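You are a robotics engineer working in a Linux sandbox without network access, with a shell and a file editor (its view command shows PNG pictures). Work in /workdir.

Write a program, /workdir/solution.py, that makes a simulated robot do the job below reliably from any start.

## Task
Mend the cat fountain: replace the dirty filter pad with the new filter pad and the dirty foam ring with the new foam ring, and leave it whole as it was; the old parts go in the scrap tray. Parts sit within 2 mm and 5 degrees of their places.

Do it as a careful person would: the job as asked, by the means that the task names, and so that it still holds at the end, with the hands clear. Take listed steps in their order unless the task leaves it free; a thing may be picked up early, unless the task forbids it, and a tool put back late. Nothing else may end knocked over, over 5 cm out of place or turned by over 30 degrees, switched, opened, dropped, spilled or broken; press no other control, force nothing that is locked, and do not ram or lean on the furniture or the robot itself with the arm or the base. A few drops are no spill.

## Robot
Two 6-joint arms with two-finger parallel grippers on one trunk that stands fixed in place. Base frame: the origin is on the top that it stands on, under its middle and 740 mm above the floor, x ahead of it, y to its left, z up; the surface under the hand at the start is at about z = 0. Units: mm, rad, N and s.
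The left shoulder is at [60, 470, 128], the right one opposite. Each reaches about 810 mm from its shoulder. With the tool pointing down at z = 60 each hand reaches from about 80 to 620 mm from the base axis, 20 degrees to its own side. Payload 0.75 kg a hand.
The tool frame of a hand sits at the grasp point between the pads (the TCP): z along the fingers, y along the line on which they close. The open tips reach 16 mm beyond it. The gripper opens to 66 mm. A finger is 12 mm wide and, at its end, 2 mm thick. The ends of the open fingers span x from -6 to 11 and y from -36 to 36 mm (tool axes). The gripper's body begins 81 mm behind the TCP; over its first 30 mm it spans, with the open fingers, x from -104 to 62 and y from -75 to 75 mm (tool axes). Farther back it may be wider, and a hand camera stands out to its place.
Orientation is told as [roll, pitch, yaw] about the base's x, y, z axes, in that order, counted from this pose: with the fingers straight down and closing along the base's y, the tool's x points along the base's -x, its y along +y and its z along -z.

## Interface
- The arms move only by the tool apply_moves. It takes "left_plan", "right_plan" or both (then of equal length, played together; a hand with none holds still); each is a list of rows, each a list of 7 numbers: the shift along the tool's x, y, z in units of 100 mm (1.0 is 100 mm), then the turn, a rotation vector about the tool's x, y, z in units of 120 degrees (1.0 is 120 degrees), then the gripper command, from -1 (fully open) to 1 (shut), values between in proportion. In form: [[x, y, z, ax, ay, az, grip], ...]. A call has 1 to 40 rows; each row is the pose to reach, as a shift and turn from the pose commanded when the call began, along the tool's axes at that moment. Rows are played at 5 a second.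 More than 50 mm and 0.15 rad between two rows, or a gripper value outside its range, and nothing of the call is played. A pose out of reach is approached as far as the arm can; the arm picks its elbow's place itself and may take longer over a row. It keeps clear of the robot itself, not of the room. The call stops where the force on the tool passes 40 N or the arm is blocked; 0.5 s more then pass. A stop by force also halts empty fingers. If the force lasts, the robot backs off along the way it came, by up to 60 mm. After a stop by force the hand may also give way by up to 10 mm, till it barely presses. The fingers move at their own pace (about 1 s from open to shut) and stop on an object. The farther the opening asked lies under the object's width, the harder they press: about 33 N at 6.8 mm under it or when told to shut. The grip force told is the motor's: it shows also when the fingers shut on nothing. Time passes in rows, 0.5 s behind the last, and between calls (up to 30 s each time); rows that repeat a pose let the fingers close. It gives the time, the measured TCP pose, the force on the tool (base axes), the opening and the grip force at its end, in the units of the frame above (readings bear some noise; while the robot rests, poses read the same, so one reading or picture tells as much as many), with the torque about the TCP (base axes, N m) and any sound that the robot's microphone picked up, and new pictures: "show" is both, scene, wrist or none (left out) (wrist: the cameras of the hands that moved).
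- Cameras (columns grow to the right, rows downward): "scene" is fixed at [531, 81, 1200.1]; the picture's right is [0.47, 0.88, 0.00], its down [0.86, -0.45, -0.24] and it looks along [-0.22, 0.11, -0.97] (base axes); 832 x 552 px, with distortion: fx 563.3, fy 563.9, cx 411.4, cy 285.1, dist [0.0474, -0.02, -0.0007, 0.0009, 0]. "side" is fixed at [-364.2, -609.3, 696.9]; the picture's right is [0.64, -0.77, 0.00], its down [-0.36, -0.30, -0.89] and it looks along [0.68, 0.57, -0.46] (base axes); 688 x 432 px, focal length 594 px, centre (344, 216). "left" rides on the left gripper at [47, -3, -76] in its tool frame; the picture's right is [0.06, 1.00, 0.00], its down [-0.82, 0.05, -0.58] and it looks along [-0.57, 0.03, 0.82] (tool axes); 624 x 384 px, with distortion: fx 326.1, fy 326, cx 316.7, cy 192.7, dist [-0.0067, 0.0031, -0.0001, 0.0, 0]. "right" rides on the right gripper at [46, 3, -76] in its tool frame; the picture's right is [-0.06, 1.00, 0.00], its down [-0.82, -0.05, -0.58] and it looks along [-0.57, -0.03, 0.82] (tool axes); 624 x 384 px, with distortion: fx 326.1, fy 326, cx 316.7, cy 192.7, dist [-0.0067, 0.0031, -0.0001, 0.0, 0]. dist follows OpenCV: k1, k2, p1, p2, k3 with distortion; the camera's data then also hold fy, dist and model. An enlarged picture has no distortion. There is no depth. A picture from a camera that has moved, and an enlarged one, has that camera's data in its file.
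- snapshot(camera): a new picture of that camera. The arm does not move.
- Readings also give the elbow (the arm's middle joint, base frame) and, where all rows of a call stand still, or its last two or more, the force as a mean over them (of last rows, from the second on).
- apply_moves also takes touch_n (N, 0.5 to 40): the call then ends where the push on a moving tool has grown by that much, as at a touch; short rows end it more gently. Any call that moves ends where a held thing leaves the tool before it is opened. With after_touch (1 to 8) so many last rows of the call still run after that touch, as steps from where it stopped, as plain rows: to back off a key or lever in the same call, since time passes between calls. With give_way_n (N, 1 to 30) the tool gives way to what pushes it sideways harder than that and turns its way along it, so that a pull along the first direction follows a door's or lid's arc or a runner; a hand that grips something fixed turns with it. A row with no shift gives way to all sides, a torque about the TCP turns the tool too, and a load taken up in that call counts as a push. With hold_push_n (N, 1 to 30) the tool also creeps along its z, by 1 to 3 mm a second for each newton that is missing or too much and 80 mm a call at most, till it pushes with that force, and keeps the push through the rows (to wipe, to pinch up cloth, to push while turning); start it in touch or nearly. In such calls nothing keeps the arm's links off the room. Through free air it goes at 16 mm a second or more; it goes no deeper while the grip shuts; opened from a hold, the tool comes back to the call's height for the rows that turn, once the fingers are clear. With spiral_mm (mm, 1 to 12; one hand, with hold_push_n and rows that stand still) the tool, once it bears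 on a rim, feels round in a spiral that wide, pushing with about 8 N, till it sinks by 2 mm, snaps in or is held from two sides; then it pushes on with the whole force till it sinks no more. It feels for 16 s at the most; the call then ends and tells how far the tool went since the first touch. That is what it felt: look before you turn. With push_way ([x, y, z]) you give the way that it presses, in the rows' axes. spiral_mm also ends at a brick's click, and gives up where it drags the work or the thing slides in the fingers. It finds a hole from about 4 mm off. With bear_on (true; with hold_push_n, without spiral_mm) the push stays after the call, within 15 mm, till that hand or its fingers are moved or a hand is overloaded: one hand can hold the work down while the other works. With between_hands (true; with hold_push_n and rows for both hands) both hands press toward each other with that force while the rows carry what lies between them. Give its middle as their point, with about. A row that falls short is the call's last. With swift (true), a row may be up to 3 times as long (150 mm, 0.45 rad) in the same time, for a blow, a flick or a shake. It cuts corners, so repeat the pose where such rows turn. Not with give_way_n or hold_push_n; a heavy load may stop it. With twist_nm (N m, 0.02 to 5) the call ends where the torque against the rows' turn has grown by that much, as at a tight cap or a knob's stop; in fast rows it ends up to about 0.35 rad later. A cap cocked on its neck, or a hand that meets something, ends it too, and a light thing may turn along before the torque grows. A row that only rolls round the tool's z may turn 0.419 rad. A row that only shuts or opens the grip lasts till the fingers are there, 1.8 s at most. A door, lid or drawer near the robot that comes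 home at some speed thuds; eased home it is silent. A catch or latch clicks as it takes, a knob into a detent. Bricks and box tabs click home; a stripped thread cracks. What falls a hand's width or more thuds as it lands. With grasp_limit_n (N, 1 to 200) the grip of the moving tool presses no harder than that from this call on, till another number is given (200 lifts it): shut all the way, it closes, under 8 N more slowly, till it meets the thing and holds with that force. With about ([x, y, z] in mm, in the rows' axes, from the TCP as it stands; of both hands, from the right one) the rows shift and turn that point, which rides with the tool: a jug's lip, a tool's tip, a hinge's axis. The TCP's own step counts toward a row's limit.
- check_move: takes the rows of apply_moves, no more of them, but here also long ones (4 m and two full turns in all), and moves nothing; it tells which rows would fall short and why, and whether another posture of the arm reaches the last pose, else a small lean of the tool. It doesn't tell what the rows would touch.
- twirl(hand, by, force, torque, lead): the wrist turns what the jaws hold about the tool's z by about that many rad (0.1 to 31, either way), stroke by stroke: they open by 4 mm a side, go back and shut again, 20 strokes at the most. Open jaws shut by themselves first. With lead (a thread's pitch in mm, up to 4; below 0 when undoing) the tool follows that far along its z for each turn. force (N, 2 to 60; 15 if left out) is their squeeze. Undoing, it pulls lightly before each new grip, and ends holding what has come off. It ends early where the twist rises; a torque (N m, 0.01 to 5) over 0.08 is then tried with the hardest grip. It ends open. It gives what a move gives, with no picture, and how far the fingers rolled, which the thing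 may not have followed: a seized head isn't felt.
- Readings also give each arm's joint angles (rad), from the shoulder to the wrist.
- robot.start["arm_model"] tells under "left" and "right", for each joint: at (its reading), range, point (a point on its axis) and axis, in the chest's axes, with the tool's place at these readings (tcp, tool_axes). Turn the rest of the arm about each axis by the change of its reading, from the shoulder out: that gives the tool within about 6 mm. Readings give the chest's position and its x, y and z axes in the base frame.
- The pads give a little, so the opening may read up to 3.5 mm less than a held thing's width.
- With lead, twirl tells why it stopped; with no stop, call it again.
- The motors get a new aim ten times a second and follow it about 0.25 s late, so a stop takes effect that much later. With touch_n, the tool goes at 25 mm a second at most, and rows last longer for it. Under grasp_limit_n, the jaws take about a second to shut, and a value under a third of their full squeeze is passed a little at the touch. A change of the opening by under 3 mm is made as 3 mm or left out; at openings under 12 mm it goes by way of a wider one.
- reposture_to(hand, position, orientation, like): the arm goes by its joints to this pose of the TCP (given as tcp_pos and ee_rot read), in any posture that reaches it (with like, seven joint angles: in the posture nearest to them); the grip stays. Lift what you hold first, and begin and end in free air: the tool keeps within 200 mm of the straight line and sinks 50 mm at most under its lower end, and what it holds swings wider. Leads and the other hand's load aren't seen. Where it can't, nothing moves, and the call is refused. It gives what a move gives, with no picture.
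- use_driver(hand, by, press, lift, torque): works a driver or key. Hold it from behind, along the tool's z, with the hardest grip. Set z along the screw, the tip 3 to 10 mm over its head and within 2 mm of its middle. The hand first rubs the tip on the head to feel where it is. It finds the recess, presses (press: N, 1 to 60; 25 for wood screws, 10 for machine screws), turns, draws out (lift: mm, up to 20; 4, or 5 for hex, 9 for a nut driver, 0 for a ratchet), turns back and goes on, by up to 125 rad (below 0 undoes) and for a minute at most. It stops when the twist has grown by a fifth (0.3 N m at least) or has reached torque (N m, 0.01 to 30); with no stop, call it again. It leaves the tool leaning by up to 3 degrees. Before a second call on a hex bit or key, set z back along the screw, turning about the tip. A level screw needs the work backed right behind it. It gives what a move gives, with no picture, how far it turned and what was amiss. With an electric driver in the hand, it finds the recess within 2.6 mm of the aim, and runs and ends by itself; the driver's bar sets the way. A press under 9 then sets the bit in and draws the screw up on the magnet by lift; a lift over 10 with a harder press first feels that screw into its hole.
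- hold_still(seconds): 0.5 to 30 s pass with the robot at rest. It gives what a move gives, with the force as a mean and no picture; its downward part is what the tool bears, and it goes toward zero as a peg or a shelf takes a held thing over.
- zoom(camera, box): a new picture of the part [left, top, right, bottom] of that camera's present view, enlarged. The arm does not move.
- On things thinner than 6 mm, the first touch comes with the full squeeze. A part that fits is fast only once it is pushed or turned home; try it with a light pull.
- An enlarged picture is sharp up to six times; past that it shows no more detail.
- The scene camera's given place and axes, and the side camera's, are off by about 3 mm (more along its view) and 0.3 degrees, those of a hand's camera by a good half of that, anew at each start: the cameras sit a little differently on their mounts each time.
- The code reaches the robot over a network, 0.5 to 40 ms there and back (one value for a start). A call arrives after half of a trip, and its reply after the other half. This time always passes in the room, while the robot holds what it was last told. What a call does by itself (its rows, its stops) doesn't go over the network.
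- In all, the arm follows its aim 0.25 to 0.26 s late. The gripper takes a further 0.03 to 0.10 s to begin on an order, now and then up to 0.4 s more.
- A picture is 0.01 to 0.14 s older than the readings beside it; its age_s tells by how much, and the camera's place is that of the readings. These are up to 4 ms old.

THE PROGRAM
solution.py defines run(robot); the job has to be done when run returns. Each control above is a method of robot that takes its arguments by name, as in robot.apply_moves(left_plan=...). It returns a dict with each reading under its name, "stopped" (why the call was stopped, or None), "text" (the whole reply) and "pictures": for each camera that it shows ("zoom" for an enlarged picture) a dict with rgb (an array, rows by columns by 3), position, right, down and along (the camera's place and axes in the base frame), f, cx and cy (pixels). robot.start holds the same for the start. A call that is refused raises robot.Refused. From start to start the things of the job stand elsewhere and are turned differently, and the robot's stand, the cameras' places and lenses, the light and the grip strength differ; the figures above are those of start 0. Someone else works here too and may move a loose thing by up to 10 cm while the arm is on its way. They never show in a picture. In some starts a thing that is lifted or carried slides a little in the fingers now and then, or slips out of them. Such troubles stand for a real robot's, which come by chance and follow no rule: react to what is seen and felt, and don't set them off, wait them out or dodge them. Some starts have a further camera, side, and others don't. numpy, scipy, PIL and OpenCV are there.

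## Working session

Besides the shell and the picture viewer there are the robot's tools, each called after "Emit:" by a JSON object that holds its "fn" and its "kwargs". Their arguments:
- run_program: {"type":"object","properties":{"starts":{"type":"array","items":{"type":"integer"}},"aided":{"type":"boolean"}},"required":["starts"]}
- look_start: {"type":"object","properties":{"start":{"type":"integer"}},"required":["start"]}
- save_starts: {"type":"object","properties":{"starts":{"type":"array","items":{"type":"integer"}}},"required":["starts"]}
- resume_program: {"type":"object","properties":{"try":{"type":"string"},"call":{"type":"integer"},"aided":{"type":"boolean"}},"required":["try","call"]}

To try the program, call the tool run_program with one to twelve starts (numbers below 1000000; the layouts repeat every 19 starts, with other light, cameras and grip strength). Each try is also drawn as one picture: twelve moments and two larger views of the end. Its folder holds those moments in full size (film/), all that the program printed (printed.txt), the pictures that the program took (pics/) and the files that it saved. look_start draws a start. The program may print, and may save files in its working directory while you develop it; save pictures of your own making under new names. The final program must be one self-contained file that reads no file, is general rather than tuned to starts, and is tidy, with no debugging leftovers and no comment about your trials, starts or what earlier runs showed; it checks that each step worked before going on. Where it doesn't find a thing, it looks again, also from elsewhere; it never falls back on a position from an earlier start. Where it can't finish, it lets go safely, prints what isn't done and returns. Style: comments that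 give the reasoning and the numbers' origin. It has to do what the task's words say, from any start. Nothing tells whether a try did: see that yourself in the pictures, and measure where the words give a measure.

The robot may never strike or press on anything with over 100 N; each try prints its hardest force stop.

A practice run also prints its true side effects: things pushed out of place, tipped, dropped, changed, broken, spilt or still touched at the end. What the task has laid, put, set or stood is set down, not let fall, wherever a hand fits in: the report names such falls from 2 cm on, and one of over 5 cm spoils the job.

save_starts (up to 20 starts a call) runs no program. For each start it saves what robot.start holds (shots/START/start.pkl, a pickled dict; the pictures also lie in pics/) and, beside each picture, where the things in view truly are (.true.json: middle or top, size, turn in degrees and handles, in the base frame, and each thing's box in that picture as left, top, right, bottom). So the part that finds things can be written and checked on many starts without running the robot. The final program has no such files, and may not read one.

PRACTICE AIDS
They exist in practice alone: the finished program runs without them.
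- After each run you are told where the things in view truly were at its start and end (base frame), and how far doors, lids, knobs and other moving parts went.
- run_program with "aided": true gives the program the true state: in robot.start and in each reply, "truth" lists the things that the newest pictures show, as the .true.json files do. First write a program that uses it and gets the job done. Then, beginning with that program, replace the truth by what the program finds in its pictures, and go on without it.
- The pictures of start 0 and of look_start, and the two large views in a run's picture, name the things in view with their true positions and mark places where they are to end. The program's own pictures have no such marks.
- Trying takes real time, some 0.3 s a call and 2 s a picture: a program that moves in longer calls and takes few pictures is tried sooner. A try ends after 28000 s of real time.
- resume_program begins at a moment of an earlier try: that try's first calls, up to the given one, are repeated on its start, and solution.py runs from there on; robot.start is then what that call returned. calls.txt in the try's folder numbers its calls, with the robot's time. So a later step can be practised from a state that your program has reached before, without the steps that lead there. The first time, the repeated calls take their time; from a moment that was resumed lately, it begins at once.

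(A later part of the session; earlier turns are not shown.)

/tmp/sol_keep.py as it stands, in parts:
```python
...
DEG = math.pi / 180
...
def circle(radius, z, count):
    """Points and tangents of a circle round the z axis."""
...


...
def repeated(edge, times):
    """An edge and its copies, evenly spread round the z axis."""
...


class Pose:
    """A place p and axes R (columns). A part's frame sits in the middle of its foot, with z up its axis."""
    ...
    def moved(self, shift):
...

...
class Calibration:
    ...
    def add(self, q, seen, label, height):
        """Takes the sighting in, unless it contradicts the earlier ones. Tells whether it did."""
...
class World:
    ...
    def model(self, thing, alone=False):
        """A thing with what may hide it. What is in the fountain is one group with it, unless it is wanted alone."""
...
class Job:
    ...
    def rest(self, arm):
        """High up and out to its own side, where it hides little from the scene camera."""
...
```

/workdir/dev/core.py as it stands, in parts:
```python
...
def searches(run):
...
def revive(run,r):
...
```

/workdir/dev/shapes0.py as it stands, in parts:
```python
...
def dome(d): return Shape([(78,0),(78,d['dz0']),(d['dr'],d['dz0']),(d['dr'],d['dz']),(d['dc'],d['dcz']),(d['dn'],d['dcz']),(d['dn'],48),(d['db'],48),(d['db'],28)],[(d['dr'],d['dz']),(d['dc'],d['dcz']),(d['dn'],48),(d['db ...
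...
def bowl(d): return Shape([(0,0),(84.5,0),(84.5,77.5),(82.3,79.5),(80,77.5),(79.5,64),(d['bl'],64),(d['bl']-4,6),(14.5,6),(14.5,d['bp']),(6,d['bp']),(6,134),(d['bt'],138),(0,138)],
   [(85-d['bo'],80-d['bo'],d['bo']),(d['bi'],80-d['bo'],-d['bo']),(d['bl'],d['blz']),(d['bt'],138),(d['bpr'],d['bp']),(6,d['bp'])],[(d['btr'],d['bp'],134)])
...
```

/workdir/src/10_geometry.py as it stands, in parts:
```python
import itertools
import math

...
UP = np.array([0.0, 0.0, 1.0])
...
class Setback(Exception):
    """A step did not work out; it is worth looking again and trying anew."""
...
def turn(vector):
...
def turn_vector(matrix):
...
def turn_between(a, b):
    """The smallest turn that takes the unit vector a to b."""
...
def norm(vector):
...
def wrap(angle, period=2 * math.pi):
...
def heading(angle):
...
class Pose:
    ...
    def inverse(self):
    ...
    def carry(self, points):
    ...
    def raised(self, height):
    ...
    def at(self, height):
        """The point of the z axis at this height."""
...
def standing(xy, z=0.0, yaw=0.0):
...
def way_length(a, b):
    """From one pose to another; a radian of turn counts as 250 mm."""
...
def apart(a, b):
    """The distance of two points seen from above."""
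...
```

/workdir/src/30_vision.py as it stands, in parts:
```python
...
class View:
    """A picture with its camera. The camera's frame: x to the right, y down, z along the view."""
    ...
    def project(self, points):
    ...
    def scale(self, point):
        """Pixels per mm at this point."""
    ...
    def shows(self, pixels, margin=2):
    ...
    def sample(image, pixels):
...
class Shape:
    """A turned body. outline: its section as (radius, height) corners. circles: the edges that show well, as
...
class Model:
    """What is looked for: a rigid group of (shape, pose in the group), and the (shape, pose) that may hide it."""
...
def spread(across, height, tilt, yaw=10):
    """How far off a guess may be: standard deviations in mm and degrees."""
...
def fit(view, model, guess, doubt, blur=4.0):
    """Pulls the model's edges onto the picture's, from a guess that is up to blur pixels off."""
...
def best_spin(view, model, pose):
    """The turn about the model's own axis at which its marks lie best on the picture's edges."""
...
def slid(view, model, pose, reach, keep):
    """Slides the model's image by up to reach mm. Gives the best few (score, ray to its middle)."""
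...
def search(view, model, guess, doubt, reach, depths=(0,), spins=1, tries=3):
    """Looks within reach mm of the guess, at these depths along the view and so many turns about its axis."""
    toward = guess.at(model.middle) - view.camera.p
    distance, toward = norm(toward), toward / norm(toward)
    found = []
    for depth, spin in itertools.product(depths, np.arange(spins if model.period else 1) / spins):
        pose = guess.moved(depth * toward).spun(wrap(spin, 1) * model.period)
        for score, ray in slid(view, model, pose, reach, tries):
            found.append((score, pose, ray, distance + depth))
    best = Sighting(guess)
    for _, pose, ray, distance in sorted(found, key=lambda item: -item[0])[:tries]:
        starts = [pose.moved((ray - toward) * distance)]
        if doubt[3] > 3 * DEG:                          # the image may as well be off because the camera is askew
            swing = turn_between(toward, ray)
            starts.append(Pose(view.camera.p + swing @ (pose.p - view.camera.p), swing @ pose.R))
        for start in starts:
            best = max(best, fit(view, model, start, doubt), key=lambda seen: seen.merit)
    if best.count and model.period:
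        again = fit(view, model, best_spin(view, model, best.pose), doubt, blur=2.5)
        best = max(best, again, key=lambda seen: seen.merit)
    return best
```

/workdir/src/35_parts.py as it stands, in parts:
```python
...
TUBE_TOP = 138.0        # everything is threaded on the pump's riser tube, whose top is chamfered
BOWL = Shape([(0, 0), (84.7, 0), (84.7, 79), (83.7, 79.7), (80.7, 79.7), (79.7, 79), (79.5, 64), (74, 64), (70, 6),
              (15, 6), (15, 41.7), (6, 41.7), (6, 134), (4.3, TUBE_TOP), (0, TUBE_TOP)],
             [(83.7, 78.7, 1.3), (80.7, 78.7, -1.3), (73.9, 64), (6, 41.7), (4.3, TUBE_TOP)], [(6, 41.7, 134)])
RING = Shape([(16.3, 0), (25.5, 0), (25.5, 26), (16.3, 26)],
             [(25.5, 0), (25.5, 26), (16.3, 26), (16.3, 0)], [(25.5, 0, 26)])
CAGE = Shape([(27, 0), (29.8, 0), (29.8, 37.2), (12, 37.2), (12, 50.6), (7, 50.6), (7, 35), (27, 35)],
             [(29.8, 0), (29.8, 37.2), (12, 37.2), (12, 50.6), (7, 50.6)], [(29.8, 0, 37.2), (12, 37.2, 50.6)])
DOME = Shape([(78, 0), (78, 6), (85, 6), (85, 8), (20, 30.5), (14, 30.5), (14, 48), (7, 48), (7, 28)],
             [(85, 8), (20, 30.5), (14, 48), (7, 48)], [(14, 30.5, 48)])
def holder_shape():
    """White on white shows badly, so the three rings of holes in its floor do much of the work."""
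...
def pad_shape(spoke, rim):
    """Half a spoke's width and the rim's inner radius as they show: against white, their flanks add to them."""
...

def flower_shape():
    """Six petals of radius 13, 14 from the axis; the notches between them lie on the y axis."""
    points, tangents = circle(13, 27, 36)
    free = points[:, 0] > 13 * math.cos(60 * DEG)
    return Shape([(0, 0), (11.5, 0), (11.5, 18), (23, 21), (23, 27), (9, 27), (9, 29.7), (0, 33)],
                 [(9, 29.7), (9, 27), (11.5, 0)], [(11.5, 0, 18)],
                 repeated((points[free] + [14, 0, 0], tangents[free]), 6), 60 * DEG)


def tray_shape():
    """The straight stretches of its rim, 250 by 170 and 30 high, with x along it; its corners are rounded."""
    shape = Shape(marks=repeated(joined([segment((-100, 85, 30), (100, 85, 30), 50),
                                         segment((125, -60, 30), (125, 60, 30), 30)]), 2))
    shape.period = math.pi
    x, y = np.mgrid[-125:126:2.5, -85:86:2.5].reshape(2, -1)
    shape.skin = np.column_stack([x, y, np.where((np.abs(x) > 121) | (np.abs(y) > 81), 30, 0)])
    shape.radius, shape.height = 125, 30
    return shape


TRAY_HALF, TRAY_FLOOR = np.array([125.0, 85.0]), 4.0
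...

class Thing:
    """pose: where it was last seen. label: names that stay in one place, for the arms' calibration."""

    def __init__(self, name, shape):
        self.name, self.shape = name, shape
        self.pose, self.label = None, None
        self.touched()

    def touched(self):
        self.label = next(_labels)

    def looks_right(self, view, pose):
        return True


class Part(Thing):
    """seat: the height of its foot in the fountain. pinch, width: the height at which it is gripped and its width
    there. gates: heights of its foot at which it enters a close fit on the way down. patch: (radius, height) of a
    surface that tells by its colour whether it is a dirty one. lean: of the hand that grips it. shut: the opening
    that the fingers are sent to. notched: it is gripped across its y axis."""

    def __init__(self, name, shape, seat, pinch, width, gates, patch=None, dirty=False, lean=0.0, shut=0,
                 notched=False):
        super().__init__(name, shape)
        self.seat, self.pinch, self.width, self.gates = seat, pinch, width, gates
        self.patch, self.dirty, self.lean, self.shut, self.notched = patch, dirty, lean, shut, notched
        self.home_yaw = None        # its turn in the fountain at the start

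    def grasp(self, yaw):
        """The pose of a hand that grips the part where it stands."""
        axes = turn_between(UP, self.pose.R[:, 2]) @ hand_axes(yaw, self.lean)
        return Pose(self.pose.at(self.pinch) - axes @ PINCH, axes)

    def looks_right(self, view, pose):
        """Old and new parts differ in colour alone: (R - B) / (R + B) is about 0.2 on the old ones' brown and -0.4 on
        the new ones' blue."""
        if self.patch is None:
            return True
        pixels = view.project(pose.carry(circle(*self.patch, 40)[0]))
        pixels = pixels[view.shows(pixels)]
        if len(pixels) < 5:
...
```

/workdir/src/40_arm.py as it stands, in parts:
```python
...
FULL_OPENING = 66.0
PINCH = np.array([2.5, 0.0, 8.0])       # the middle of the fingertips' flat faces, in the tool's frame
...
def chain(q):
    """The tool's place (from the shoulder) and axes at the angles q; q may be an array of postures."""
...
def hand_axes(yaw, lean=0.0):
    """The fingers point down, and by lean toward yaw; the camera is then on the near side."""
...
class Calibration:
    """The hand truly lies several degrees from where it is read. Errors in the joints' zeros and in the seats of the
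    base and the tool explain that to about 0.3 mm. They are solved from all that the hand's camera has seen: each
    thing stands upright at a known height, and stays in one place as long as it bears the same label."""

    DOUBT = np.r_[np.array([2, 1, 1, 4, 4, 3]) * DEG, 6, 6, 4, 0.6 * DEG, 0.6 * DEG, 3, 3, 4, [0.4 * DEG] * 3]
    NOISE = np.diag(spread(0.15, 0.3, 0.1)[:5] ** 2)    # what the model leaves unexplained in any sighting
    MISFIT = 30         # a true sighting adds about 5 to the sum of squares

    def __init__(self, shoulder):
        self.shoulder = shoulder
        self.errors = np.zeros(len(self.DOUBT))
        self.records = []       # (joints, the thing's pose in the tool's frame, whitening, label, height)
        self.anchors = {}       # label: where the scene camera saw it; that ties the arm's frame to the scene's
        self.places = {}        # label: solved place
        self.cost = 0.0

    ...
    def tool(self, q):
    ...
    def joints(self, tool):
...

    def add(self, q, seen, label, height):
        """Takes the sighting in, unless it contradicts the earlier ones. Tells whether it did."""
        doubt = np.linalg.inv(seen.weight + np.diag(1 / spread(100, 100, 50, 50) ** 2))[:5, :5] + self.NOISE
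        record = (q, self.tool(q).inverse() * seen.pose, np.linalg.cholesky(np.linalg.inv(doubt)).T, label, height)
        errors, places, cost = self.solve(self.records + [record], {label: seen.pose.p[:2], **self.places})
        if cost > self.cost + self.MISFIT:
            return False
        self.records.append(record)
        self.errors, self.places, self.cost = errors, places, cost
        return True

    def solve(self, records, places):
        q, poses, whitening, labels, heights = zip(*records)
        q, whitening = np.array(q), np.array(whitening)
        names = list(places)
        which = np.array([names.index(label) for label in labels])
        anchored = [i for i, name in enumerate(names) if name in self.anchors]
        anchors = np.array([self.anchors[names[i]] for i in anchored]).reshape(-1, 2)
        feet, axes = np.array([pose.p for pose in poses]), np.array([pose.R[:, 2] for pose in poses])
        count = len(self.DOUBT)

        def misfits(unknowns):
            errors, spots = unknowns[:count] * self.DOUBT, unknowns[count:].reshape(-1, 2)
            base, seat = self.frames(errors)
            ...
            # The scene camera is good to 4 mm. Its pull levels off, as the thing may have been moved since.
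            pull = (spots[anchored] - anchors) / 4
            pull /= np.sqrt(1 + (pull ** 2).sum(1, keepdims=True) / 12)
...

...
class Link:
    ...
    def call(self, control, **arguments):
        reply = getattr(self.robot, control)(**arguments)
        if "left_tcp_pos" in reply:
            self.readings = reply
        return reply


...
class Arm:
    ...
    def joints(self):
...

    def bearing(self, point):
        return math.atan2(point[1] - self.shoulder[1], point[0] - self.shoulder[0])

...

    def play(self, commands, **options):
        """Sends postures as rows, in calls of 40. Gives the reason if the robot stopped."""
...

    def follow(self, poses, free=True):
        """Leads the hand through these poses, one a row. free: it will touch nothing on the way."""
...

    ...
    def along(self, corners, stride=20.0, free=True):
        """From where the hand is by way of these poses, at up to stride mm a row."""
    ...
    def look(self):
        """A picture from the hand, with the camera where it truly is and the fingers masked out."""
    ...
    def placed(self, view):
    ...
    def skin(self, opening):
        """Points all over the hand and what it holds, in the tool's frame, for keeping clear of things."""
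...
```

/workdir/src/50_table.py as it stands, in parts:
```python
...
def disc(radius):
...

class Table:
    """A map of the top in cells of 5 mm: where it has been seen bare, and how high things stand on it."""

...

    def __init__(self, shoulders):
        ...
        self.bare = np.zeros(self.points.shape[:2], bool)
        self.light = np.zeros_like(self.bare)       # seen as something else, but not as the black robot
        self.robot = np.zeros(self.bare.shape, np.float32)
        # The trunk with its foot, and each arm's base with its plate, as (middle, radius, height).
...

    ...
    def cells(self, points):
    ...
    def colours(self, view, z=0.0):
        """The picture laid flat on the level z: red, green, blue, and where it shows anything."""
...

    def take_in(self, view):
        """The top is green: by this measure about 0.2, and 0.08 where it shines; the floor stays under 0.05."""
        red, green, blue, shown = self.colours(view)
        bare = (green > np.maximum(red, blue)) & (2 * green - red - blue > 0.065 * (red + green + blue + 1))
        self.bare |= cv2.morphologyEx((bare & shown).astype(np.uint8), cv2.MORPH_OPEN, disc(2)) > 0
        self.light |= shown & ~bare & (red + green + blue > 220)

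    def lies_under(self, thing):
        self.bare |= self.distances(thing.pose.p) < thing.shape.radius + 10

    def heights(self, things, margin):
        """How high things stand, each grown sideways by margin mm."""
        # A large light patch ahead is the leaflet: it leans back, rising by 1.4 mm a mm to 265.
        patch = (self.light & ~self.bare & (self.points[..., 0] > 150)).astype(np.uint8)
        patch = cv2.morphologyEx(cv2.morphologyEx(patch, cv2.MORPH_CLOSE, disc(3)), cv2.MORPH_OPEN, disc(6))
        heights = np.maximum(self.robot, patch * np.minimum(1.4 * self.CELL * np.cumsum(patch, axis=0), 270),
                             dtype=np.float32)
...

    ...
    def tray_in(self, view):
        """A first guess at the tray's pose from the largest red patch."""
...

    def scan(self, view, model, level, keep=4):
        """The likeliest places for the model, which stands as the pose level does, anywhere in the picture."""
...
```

```bash
cd /workdir && python3 - <<'E'
import re
p='src/35_parts.py'; s=open(p).read()
old=s[s.index('def flower_shape'):s.index('def tray_shape')]
new='''def flower_shape():
    """Six petals of radius 12.7, 14.3 from the axis, round a knob; the notches between them lie on the y axis."""
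    points, tangents = circle(12.7, 27, 48)
    free = points[:, 0] > 12.7 * math.cos(60 * DEG)
    return Shape([(0, 0), (11.5, 0), (11.5, 18), (23, 21), (23, 26.5), (9, 22.4), (9, 29.8), (0, 33)],
                 [(9, 29.8), (9, 22.4), (11.5, 0)], [(11.5, 0, 18)],
                 repeated((points[free] + [14.3, 0, 0], tangents[free]), 6), 60 * DEG)


'''
open(p,'w').write(s.replace(old,new))
p='src/30_vision.py'; s=open(p).read()
old=s[s.index('    if best.count and model.period:\n        again'):]
new='''    # Edges that run side by side, like those of a rim, can hold a fit one edge off: shake it along the view.
    for nudge in (0, 0.03, -0.03, 0.06, -0.06):
        if best.count and (nudge == 0 or best.share < 0.8):
            pose = best.pose.moved(np.clip(nudge * distance, -doubt[2], doubt[2]) * toward)
            best = max(best, fit(view, model, best_spin(view, model, pose), doubt, 2.5), key=lambda seen: seen.merit)
    return best
'''
open(p,'w').write(s.replace(old,new))
E
cat > /tmp/a.py <<'E'
exec(open('/workdir/dev/core.py').read())
for k in range(6):
    run=f'015_start{k}'
    S=searches(run); done=set()
    for r in S:
        if r['share']<0.8 and r['joints'] is not None and r['tag'] not in done:
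            done.add(r['tag'])
            v,m=revive(run,r)
            if m.bodies[0][0].outline[:2]==[(0,0),(11.5,0)]: m.bodies[0]=(flower_shape(),m.bodies[0][1])
            t=time.time(); s=search(v,m,Pose(*r['guess']),r['doubt'],*r['a'],**r['k'])
            print(run[4:],r['tag'],m.bodies[0][0].outline[1:2],len(m.bodies),f"{r['share']:.2f} {r['count']} -> {s.share:.2f} {s.count}",s.pose.p-r['pose'][0],round(time.time()-t,2))
E
python3 /tmp/a.py | head -70
```

```text
start0 v035 [(69, 0)] 3 0.75 556 -> 0.75 556 [-0.  0.  0.] 0.46
start0 v061 [(25.5, 0)] 2 0.73 197 -> 0.73 199 [ 0.01 -0.03 -0.03] 0.22
start0 v075 [(29.8, 0)] 3 0.75 483 -> 0.76 488 [ 0.08 -0.3  -0.71] 0.36
start0 v084 [(69, 0)] 1 0.28 80 -> 0.33 90 [-0.47  0.22 -1.77] 0.25
start0 v089 [(69, 0)] 3 0.70 791 -> 0.70 799 [-0.01 -0.03 -0.08] 0.54
start1 v035 [(69, 0)] 3 0.71 518 -> 0.74 544 [0.   0.01 0.07] 0.47
start1 v056 [(29.8, 0)] 3 0.79 350 -> 0.80 355 [ 0.   -0.    0.02] 0.19
start1 v061 [(25.5, 0)] 2 0.72 192 -> 0.72 192 [-0. -0.  0.] 0.24
start1 v063 [(25.5, 0)] 1 0.77 120 -> 0.94 147 [ 0.8  -1.25 -0.93] 0.08
start1 v064 [(25.5, 0)] 1 0.77 120 -> 0.92 144 [ 0.98 -1.21 -0.95] 0.08
start1 v083 [(69, 0)] 1 0.79 227 -> 0.79 227 [-0. -0. -0.] 0.17
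start1 v084 [(69, 0)] 1 0.78 223 -> 0.85 239 [ 0.04 -0.07  0.36] 0.14
start1 v085 [(69, 0)] 3 0.75 881 -> 0.75 881 [-0.  0.  0.] 0.5
start2 v020 [(25.5, 0)] 1 0.61 121 -> 0.96 191 [-1.2   1.9   2.32] 0.13
start2 v022 [(69, 0)] 1 0.64 337 -> 0.83 428 [-3.05  1.73  4.24] 0.18
start2 v040 [(69, 0)] 3 0.74 541 -> 0.76 555 [ 0.04 -0.02 -0.12] 0.38
start2 v044 [(69, 0)] 1 0.63 343 -> 0.98 501 [-0.85 -4.02  7.47] 0.46
start2 v047 [] 1 0.78 78 -> 0.84 82 [-0.54 -4.25  3.82] 0.08
start3 v035 [(69, 0)] 3 0.78 572 -> 0.78 572 [ 0. -0. -0.] 0.38
start3 v046 [(69, 0)] 1 0.79 226 -> 0.83 237 [-0.02 -0.02  0.06] 0.12
start3 v058 [(29.8, 0)] 1 0.80 110 -> 0.80 110 [-0.  0.  0.] 0.12
start3 v061 [(25.5, 0)] 2 0.71 190 -> 0.71 190 [-0. -0.  0.] 0.2
start3 v063 [(25.5, 0)] 1 0.73 112 -> 0.87 134 [ 0.96 -0.95 -0.88] 0.06
start3 v068 [(25.5, 0)] 1 0.35 70 -> 0.36 73 [0.04 0.17 0.2 ] 0.17
start4 v015 [(25.5, 0)] 1 0.52 103 -> 0.95 188 [-0.71  2.16  2.51] 0.17
start4 v018 [(69, 0)] 1 0.51 270 -> 0.92 463 [-4.25  4.66  7.65] 0.23
start4 v037 [(69, 0)] 3 0.72 528 -> 0.73 532 [ 0.09 -0.05 -0.18] 0.4
start4 v063 [(25.5, 0)] 2 0.68 178 -> 0.71 185 [-0.21  0.56  0.75] 0.22
start4 v076 [(29.8, 0)] 3 0.76 480 -> 0.76 480 [ 0. -0. -0.] 0.31
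start4 v084 [(69, 0)] 1 0.80 229 -> 0.81 232 [-0.01 -0.    0.02] 0.13
start4 v085 [(69, 0)] 1 0.78 225 -> 0.86 246 [-0.03 -0.06  0.36] 0.12
start4 v086 [(69, 0)] 3 0.78 905 -> 0.78 905 [-0.  0.  0.] 0.48
start5 v012 [(11.5, 0)] 3 0.75 236 -> 0.77 261 [-0.07  0.05  0.1 ] 0.34
start5 v025 [(11.5, 0)] 1 0.51 48 -> 0.78 90 [ 0.99 -0.66 -1.3 ] 0.13
start5 v029 [(78, 6)] 2 0.78 183 -> 0.80 186 [-0.25  0.32  1.19] 0.22
start5 v031 [(78, 6)] 1 0.78 95 -> 0.80 98 [ 0.03 -0.   -0.04] 0.11
start5 v035 [(69, 0)] 3 0.70 511 -> 0.72 524 [ 0.02 -0.01 -0.06] 0.42
start5 v054 [(29.8, 0)] 3 0.79 497 -> 0.80 512 [ 0.06 -0.06 -0.18] 0.18
start5 v056 [(29.8, 0)] 3 0.76 329 -> 0.79 342 [-0.04 -0.01  0.19] 0.27
start5 v058 [(29.8, 0)] 1 0.74 102 -> 0.76 104 [-0.26  0.02  0.23] 0.12
start5 v062 [(25.5, 0)] 2 0.77 268 -> 0.78 270 [-0.17  0.24  0.32] 0.23
start5 v063 [(25.5, 0)] 1 0.69 107 -> 0.81 127 [ 0.79 -1.07 -0.88] 0.07
start5 v064 [(25.5, 0)] 1 0.75 116 -> 0.86 134 [ 0.78 -1.05 -0.87] 0.07
start5 v071 [(29.8, 0)] 1 0.77 188 -> 0.80 196 [ 0.27 -0.21 -0.59] 0.14
start5 v074 [(29.8, 0)] 1 0.77 107 -> 0.77 107 [-0. -0. -0.] 0.13
start5 v075 [(29.8, 0)] 3 0.69 435 -> 0.70 443 [ 0.02 -0.01 -0.08] 0.32
start5 v082 [(69, 0)] 1 0.33 111 -> 0.35 115 [-0.08  0.05 -0.18] 0.23
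start5 v083 [(69, 0)] 1 0.36 173 -> 0.36 173 [ 0.  0. -0.] 0.25
start5 v086 [(69, 0)] 1 0.80 220 -> 0.80 222 [-0.02 -0.01  0.02] 0.11
start5 v087 [(69, 0)] 1 0.77 213 -> 0.78 215 [-0.04  0.01  0.06] 0.18
start5 v088 [(69, 0)] 3 0.68 792 -> 0.68 792 [ 0. -0. -0.] 0.51
start5 v091 [(78, 6)] 1 0.79 96 -> 0.81 98 [ 0.03 -0.03 -0.06] 0.08
start5 v093 [(78, 6)] 2 0.75 191 -> 0.76 193 [-0.04  0.03  0.09] 0.25
start5 v094 [(11.5, 0)] 1 0.79 89 -> 0.88 119 [0.02 0.08 0.21] 0.15
start5 v097 [(11.5, 0)] 1 0.74 71 -> 0.79 90 [-0.25  0.18  0.39] 0.14
```

```bash
cd /workdir && mkdir -p dev/old && cp -r src dev/old/src_ctx3 && python3 - <<'E'
def sub(p, old, new, count=1):
    s=open(p).read(); assert old in s, (p, old[:60]); open(p,'w').write(s.replace(old,new,count))
def cut(p, a, b, new):
    s=open(p).read(); i=s.index(a); j=s.index(b,i) if b else len(s); open(p,'w').write(s[:i]+new+s[j:])

sub('src/10_geometry.py','import itertools\n','import contextlib\nimport itertools\n')
sub('src/30_vision.py','best.share < 0.8):','best.share < 0.9):')

# ---- parts
cut('src/35_parts.py','class Thing:',None,'''class Thing:
    """pose: where it was last seen. label: names that stay in one place, for the arms' calibration. roughness: how
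    far off its fitted pose may be because its shape is not known exactly."""

    def __init__(self, name, shape, roughness=spread(0.15, 0.3, 0.1)):
        self.name, self.shape, self.roughness = name, shape, roughness
        self.pose, self.label = None, None
        self.touched()

    def touched(self):
        self.label = next(_labels)

    def looks_right(self, view, pose):
        return True


class Part(Thing):
    """seat: the height of its foot in the fountain. pinch, width: the height at which it is gripped and its width
    there. gates: heights of its foot at which it enters a close fit on the way down. patch: (radius, height) of a
    surface that tells by its colour whether it is a dirty one. lean, leeway: of the hand that takes it in or out.
    shut: the opening that the fingers are sent to. notched: it is gripped across its y axis."""

    def __init__(self, name, shape, seat, pinch, width, gates, patch=None, dirty=False, lean=0.0, leeway=15 * DEG,
                 shut=0, notched=False):
        super().__init__(name, shape)
        self.seat, self.pinch, self.width, self.gates = seat, pinch, width, gates
        self.patch, self.dirty, self.lean, self.leeway = patch, dirty, lean, leeway
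        self.shut, self.notched = shut, notched
        self.home_yaw = None        # its turn in the fountain at the start
        self.lost_at = None         # where it left the fingers, until it is found again

    def grasp(self, yaw, lean):
        """The pose of a hand that grips the part where it lies; lean counts from the part's own axis."""
        axes = turn_between(UP, self.pose.R[:, 2]) @ hand_axes(yaw, lean)
        return Pose(self.pose.at(self.pinch) - axes @ PINCH, axes)

    def goes_in(self, grip):
        """Whether a hand that holds it so stays clear of the tube and the bowl down to the seat."""
        axis, slide = grip.R[:, 2], grip.at(self.pinch) - PINCH
        return abs(math.atan2(-axis[0], -axis[2]) - self.lean) < self.leeway and slide @ axis < 6

    def looks_right(self, view, pose):
        """Old and new parts differ in colour alone: (R - B) / (R + B) is about 0.2 on the old ones' brown and -0.4 on
        the new ones' blue."""
        if self.patch is None:
            return True
        pixels = view.project(pose.carry(circle(*self.patch, 40)[0]))
        pixels = pixels[view.shows(pixels)]
        if len(pixels) < 5:
            return True
        red, _, blue = view.sample(view.rgb, pixels).astype(float).T
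        return (np.median((red - blue) / (red + blue + 1)) > -0.1) == self.dirty


def ring_part(name, dirty):
    # The tube stands 95 mm above the ring and would hit the body of an upright hand, 81 mm behind the TCP. Leaning by
    # 26 degrees lets it pass on the far side while the camera clears the bowl's rim, down to 5 mm below this pinch.
    # New foam gives way at under 1 N, and has to stay round enough for the pump's neck: it is pressed in by 2 mm only.
    return Part(name, RING, 17, 23, 51, (TUBE_TOP, 42), (21, 26), dirty, lean=26 * DEG, leeway=4 * DEG,
                shut=0 if dirty else 48)


def pad_part(name, dirty):
    shape = pad_shape(1.25, 66) if dirty else pad_shape(1.7, 65.4)
    return Part(name, shape, 67.5, 17.5, 42, (TUBE_TOP, 98), (17.6, 20.5), dirty)
''')

# ---- arm
p='src/40_arm.py'
sub(p,'''    NOISE = np.diag(spread(0.15, 0.3, 0.1)[:5] ** 2)    # what the model leaves unexplained in any sighting
''','')
sub(p,'''        self.anchors = {}       # label: where the scene camera saw it; that ties the arm's frame to the scene's
''','''        self.anchors = {}       # label: its place as known beforehand; that ties the arm's frame to the scene's
''')
cut(p,'    def add(self, q, seen','    def solve(','''    def add(self, q, seen, thing, height):
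        """Takes the sighting in, unless it contradicts the earlier ones. Tells whether it did."""
        doubt = np.linalg.inv(seen.weight + np.diag(1 / spread(100, 100, 50, 50) ** 2)) + np.diag(thing.roughness ** 2)
        whitening = np.linalg.cholesky(np.linalg.inv(doubt[:5, :5])).T
        record = (q, self.tool(q).inverse() * seen.pose, whitening, thing.label, height)
        self.anchors.setdefault(thing.label, thing.pose.p[:2])
        errors, places, cost = self.solve(self.records + [record], {thing.label: seen.pose.p[:2], **self.places})
        if cost > self.cost + self.MISFIT:
            return False
        self.records.append(record)
        self.errors, self.places, self.cost = errors, places, cost
        return True

''')
sub(p,'''        anchored = [i for i, name in enumerate(names) if name in self.anchors]
        anchors = np.array([self.anchors[names[i]] for i in anchored]).reshape(-1, 2)
''','''        anchors = np.array([self.anchors[name] for name in names])
''')
sub(p,'(spots[anchored] - anchors) / 4','(spots - anchors) / 4')
sub(p,'''        reply = getattr(self.robot, control)(**arguments)
''','''        try:
            reply = getattr(self.robot, control)(**arguments)
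        except self.robot.Refused as refusal:
            raise Setback(f"{control} was refused: {refusal}") from refusal
''')
cut(p,'    def play(self','    def follow(','''    def plan(self, commands):
        """These postures as rows, in the form of a call's arguments."""
        origin = Pose(*chain(self.aim)).inverse()
        steps = [origin * Pose(*chain(q)) for q in commands]
        return {f"{self.side}_plan": [[*(step.p / 100).tolist(), *(turn_vector(step.R) / (120 * DEG)).tolist(),
                                       1 - 2 * self.opening / FULL_OPENING] for step in steps]}

    def can_follow(self, poses):
        """Only the robot knows how near it lets an arm come to its body."""
        reply = self.link.call("check_move", **self.plan([self.calibration.joints(pose) for pose in poses]))
        return "fall short" not in reply["text"]

    def play(self, commands, **options):
        """Sends postures in calls of 40 rows, none longer than the robot allows. Gives the reason if it stopped."""
        rows = []
        for last, q in zip([self.aim] + commands, commands):
            count = int(way_length(Pose(*chain(last)), Pose(*chain(q))) / 35) + 1
            rows.extend(np.linspace(last, q, count + 1)[1:])
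        for first in range(0, len(rows), 40):
            batch = rows[first:first + 40]
            stopped = self.link.call("apply_moves", **self.plan(batch), **options)["stopped"]
            self.aim = self.joints() if stopped else batch[-1]
            if stopped:
                return stopped
        return None

''')
sub(p,'''    def bearing(self, point):''','''    def has_measured(self, thing):
        return thing.label in self.calibration.places

    def bearing(self, point):''')

# ---- table
p='src/50_table.py'
sub(p,'''class Table:''','''def is_table(red, green, blue):
    """The top is green: by this measure about 0.2, and 0.08 where it shines; the floor stays under 0.05."""
    return (green > np.maximum(red, blue)) & (2 * green - red - blue > 0.065 * (red + green + blue + 1))


class Table:''')
sub(p,'''        self.light = np.zeros_like(self.bare)       # seen as something else, but not as the black robot
''','''        self.open = np.zeros_like(self.bare)        # bare from above; a hand's camera also sees under the leaflet
        self.light = np.zeros_like(self.bare)       # seen from above as something else, but not as the black robot
''')
cut(p,'    def take_in(','    def heights(','''    def take_in(self, view):
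        red, green, blue, shown = self.colours(view)
        bare = cv2.morphologyEx((is_table(red, green, blue) & shown).astype(np.uint8), cv2.MORPH_OPEN, disc(2)) > 0
        self.bare |= bare
        if view.joints is None:
            self.open |= bare
            self.light |= shown & (red + green + blue > 220)

    def lies_under(self, thing):
        under = np.zeros(self.bare.shape, np.uint8)
        under[self.cells(thing.pose.carry(thing.shape.skin))] = 1
        under = cv2.dilate(under, disc(4)) > 0
        self.bare |= under
        self.open |= under

''')
sub(p,'self.light & ~self.bare &','self.light & ~self.open &')
cut(p,'    def scan(',None,'')
s=open(p).read().rstrip()+'\n'; open(p,'w').write(s)
E
cat > src/55_world.py <<'E'


# ---------------------------------------------------------------- what is known of the things

SEEN = 0.57     # the least share of its edges that a thing shows when it is there; look-alikes stay under it
FEW = 40        # fewer edge points than this prove nothing


def is_found(seen):
    return seen.share > SEEN and seen.count > FEW


def attitudes(tilts, step):
    """Axes that are tilted by these angles, to all sides, about step apart (degrees)."""
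    sides = [np.arange(0, 1, 1 / max(1, round(360 * math.sin(tilt * DEG) / step))) for tilt in tilts]
    return [turn(tilt * DEG * heading(2 * math.pi * side)) for tilt, ring in zip(tilts, sides) for side in ring]


def likeliest(view, model, poses, reach, keep):
    """Slides the model's image by up to reach mm from each of these poses, and gives the best few that differ."""
    found = []
    for pose in poses:
        middle = pose.at(model.middle)
        if view.shows(view.project(middle), -0.7 * reach * view.scale(middle)):
            for spin in np.arange(3 if model.period else 1) / 3 * model.period:
                spun = pose.spun(spin)
                for score, ray in slid(view, model, spun, reach, 1):
                    there = view.camera.p + ray * (middle[2] - view.camera.p[2]) / min(ray[2], -0.05)
                    found.append((score, spun.moved(there - middle)))
    best = []
    for _, pose in sorted(found, key=lambda item: -item[0]):
        if len(best) < keep and all(norm(pose.at(50) - other.at(50)) > 15 for other in best):
            best.append(pose)
    return best


class World:
    def __init__(self, link, shoulders):
        self.link, self.table = link, Table(shoulders)
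        self.bowl, self.tray = Thing("fountain", BOWL), Thing("scrap tray", tray_shape(), spread(2, 10, 3))
        self.old_ring, self.new_ring = ring_part("dirty foam ring", True), ring_part("new foam ring", False)
        self.old_pad, self.new_pad = pad_part("dirty filter pad", True), pad_part("new filter pad", False)
        self.cage = Part("pump cage", CAGE, 11.7, 47, 24, (TUBE_TOP - 35, 43))
        self.holder = Part("filter holder", holder_shape(), 64, 24, 27, (TUBE_TOP, 80))
        self.dome = Part("steel dome", DOME, 74, 41, 28, (TUBE_TOP - 28, 80))
        self.flower = Part("flower spout", flower_shape(), 122, 23, 52, (TUBE_TOP,), notched=True)
        self.stack = [self.old_ring, self.cage, self.holder, self.old_pad, self.dome, self.flower]  # bottom first
        self.mended = [self.new_ring, self.cage, self.holder, self.new_pad, self.dome, self.flower]
        self.parts = self.stack + [self.new_ring, self.new_pad]

    # ------------------------------------------------------------ where things are

    def things(self, but=None):
        """All that has a known place; a part that is held or lost has none."""
        return [thing for thing in [self.bowl, self.tray] + self.parts if thing.pose and thing is not but]

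    def heights(self, margin, but=None):
        return self.table.heights(self.things(but), margin)

    def in_tray(self, point, margin=0):
        return bool(self.tray.pose) and all(np.abs(self.tray.pose.inverse().carry(point)[:2]) < TRAY_HALF - margin)

    def level(self, thing, point):
        """The height of the thing's foot when it stands properly at this point."""
        if thing in self.stack:
            return thing.seat
        return TRAY_FLOOR if thing in self.parts and self.in_tray(point) else 0.0

    def stands(self, part):
        """It stands on the table itself."""
        return bool(part.pose) and part not in self.stack and part.pose.tilt < 3 * DEG and abs(part.pose.p[2]) < 3

    def sits(self, part):
        """It is in the fountain, with a margin to the 2 mm and 5 degrees that are asked for."""
        return (part in self.stack and abs(part.pose.p[2] - part.seat) < 1.6 and part.pose.tilt < 3.5 * DEG
                and apart(part.pose.p, self.bowl.pose.p) < 2)

    def is_scrapped(self, part):
        """All of it is inside the tray's rim."""
        return bool(part.pose) and all(self.in_tray(point) for point in part.pose.carry(part.shape.skin[::7]))

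    def showing(self):
        """The fountain's parts from the top down, as far as any shows: the dome and the holder cover the rest."""
        parts = []
        for part in self.stack[::-1]:
            parts.append(part)
            if part in (self.dome, self.holder):
                break
        return parts

    def top(self):
        return self.stack[-1] if self.stack else self.bowl

    def fountain(self):
        """The bowl and the parts that show in it, as one body."""
        return [(BOWL, Pose())] + [(part.shape, Pose().raised(part.seat)) for part in self.showing()]

    def model(self, thing, arm=None, bodies=None):
        """A thing, or the bodies that stand for it, with what may hide it."""
        own = [thing] + (self.stack if bodies else [])
        others = [(other.shape, other.pose) for other in self.things() if other not in own and other.shape.faces
                  and (other not in self.stack or other in self.showing()) and apart(other.pose.p, thing.pose.p) < 200]
        if arm and arm.held:
            others.append((arm.held.shape, arm.pose() * arm.grip))
        return Model(bodies or [(thing.shape, Pose())], others)

    def stand(self, thing, xy, yaw=None):
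        """Enters the thing as upright at xy. Its marks tell its turn only within their period; the rest is known
        from how it was moved. The fountain takes its parts along."""
        old = thing.pose.yaw if thing.pose else 0.0
        if yaw is None or thing.shape.period is None:
            yaw = old
        else:
            yaw = old + wrap(yaw - old, thing.shape.period)
        if thing is self.bowl:
            for part in self.stack:
                self.stand(part, xy if part.pose is None else part.pose.p[:2] - thing.pose.p[:2] + xy[:2])
        thing.pose = standing(xy, self.level(thing, np.r_[xy[:2], 0]), yaw)

    # ------------------------------------------------------------ measuring from a hand

    def enter(self, arm, view, thing, seen, height):
        """Hands a sighting to the arm's calibration. If it does not fit, the thing has been moved; if it does not
        fit as a moved thing either, it does not stand upright at that height."""
        accepted = arm.calibration.add(view.joints, seen, thing, height)
        if not accepted and len(arm.calibration.records) < 3:       # so few sightings may be the ones at fault
            arm.calibration = Calibration(arm.shoulder)
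            arm.placed(view)
        elif not accepted:
            thing.touched()
            accepted = arm.calibration.add(view.joints, seen, thing, height)
        if accepted:
            for known in self.things():
                if arm.has_measured(known):
                    self.stand(known, arm.calibration.places[known.label])
            arm.placed(view)
        return accepted

    def sight(self, arm, thing, reach=12, view=None):
        """Looks from the hand for the thing, within reach mm of its known place. Tells whether it is there."""
        view = view or arm.look()
        doubt, depths = spread(4, 2, 1.2), (0,)
        if len(arm.calibration.records) == 0:       # the hand may be 25 mm and 6 degrees from where it is read
            doubt, depths, reach = spread(15, 10, 6), (-15, 0, 15), 45
        elif len(arm.calibration.records) < 3 or thing.pose.tilt > DEG:
            doubt, depths, reach = spread(6, 5, 3), (-6, 0, 6), max(reach, 20)
        if thing is self.bowl or thing in self.stack:
            top = self.top()
            pose, guess = top.pose, self.bowl.pose.spun(top.pose.yaw - self.bowl.pose.yaw)
            seen = search(view, self.model(self.bowl, arm, self.fountain()), guess, doubt, reach, depths, spins=3)
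            if is_found(seen) and self.sight_bowl(arm, view, seen.pose):
                return thing is self.bowl or self.sight_top(arm, view, pose.spun(seen.pose.yaw - guess.yaw))
            return thing is top is not self.bowl and self.sight_top(arm, view, pose)
        seen = search(view, self.model(thing, arm), thing.pose, doubt, reach, depths, spins=3)
        if not is_found(seen) or not thing.looks_right(view, seen.pose):
            return False
        if seen.pose.tilt < 15 * DEG and self.enter(arm, view, thing, seen, self.level(thing, seen.pose.p)):
            self.stand(thing, thing.pose.p, seen.pose.yaw)
        else:
            thing.pose = seen.pose
            thing.touched()
        return True

    def sight_bowl(self, arm, view, foot):
        """The parts may each sit 1 mm off the tube's axis, so the largest body that shows is fitted by itself."""
        body, height = (self.dome, self.dome.seat) if self.dome in self.stack else (self.bowl, 0)
        covers = [(part.shape, foot * Pose().raised(part.seat)) for part in self.showing() if part is not body]
        model = Model([(body.shape, Pose())], covers + self.model(self.bowl, arm, self.fountain()).others)
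        seen = fit(view, model, foot * Pose().raised(height), spread(2, 2, 1.5), blur=2.5)
        return is_found(seen) and self.enter(arm, view, self.bowl, seen, height)

    def sight_top(self, arm, view, last):
        """Measures by itself the topmost part in the fountain, which was last seen in this pose."""
        top = self.top()
        guess = last.moved(np.r_[top.pose.p[:2] - last.p[:2], 0])
        seen = search(view, self.model(top, arm), guess, spread(2, 3, 3, 3), 4, depths=(-4, 0), tries=2)
        if not is_found(seen):
            return False
        top.pose = seen.pose
        if self.sits(top):
            level = standing(seen.pose.p, top.seat, seen.pose.yaw)
            seen = fit(view, self.model(top, arm), level, spread(1.5, 0.3, 0.3, 3), blur=1.5)
            self.stand(top, seen.pose.p, seen.pose.yaw)
        return True

    # ------------------------------------------------------------ finding things

    def scene(self):
        view = View(self.link.call("snapshot", camera="scene")["pictures"]["scene"])
        self.table.take_in(view)
        return view

    def enlarged(self, scene, point, radius):
        """The scene round this point. Its picture is three halves as wide as high, and sharp up to six times."""
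        half = max((radius + 25) * scene.scale(point), scene.height / 10) * np.array([1.5, 1.0])
        middle = np.clip(scene.project(point), half, [scene.width, scene.height] - half)
        box = np.r_[middle - half, middle + half]
        return View(self.link.call("zoom", camera="scene", box=box.tolist())["pictures"]["zoom"])

    def missing(self, scene):
        """The things in whose place the table shows, farther in than the camera's error of 8 mm explains."""
        bare = is_table(*np.moveaxis(cv2.blur(scene.rgb, (3, 3)).astype(float), -1, 0))
        depth = cv2.distanceTransform(bare.astype(np.uint8), cv2.DIST_L2, 5)
        for thing in self.things():
            pixels = scene.project(thing.pose.carry(thing.shape.skin))
            pixels = pixels[scene.shows(pixels)][:30000]
            if thing not in self.stack and len(pixels) > 20:
                if (scene.sample(depth, pixels) > 8 * scene.scale(thing.pose.p)).mean() > 0.04:
                    yield thing

    def discover(self, view, thing):
        """Searches the whole picture for the thing, standing upright, and enters its place. Tells if it is there."""
        model = Model(self.fountain() if thing is self.bowl else [(thing.shape, Pose())])
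        if thing is self.tray:
            guesses = [guess for guess in [self.table.tray_in(view)] if guess]
        else:
            tile = 0.1 * view.camera.p[2]       # within a tile, a thing's image only shifts
            tiles = itertools.product(np.arange(-100, 650, tile), np.arange(-550, 900, tile))
            guesses = likeliest(view, model, [standing(xy) for xy in tiles], 0.75 * tile, 4)
        for guess in guesses:
            close = view if view.joints is not None else self.enlarged(view, guess.at(model.middle), thing.shape.radius)
            seen = search(close, model, guess, spread(8, 3, 0.5), 20, spins=4, tries=5)
            if is_found(seen) and thing.looks_right(close, seen.pose):
                thing.touched()
                self.stand(thing, seen.pose.p, seen.pose.yaw)
                if thing is self.bowl:
                    self.stand(self.top(), seen.pose.p, seen.pose.yaw)
                self.table.lies_under(thing)
                return True
        return False
E
```

```text
(no output)
```

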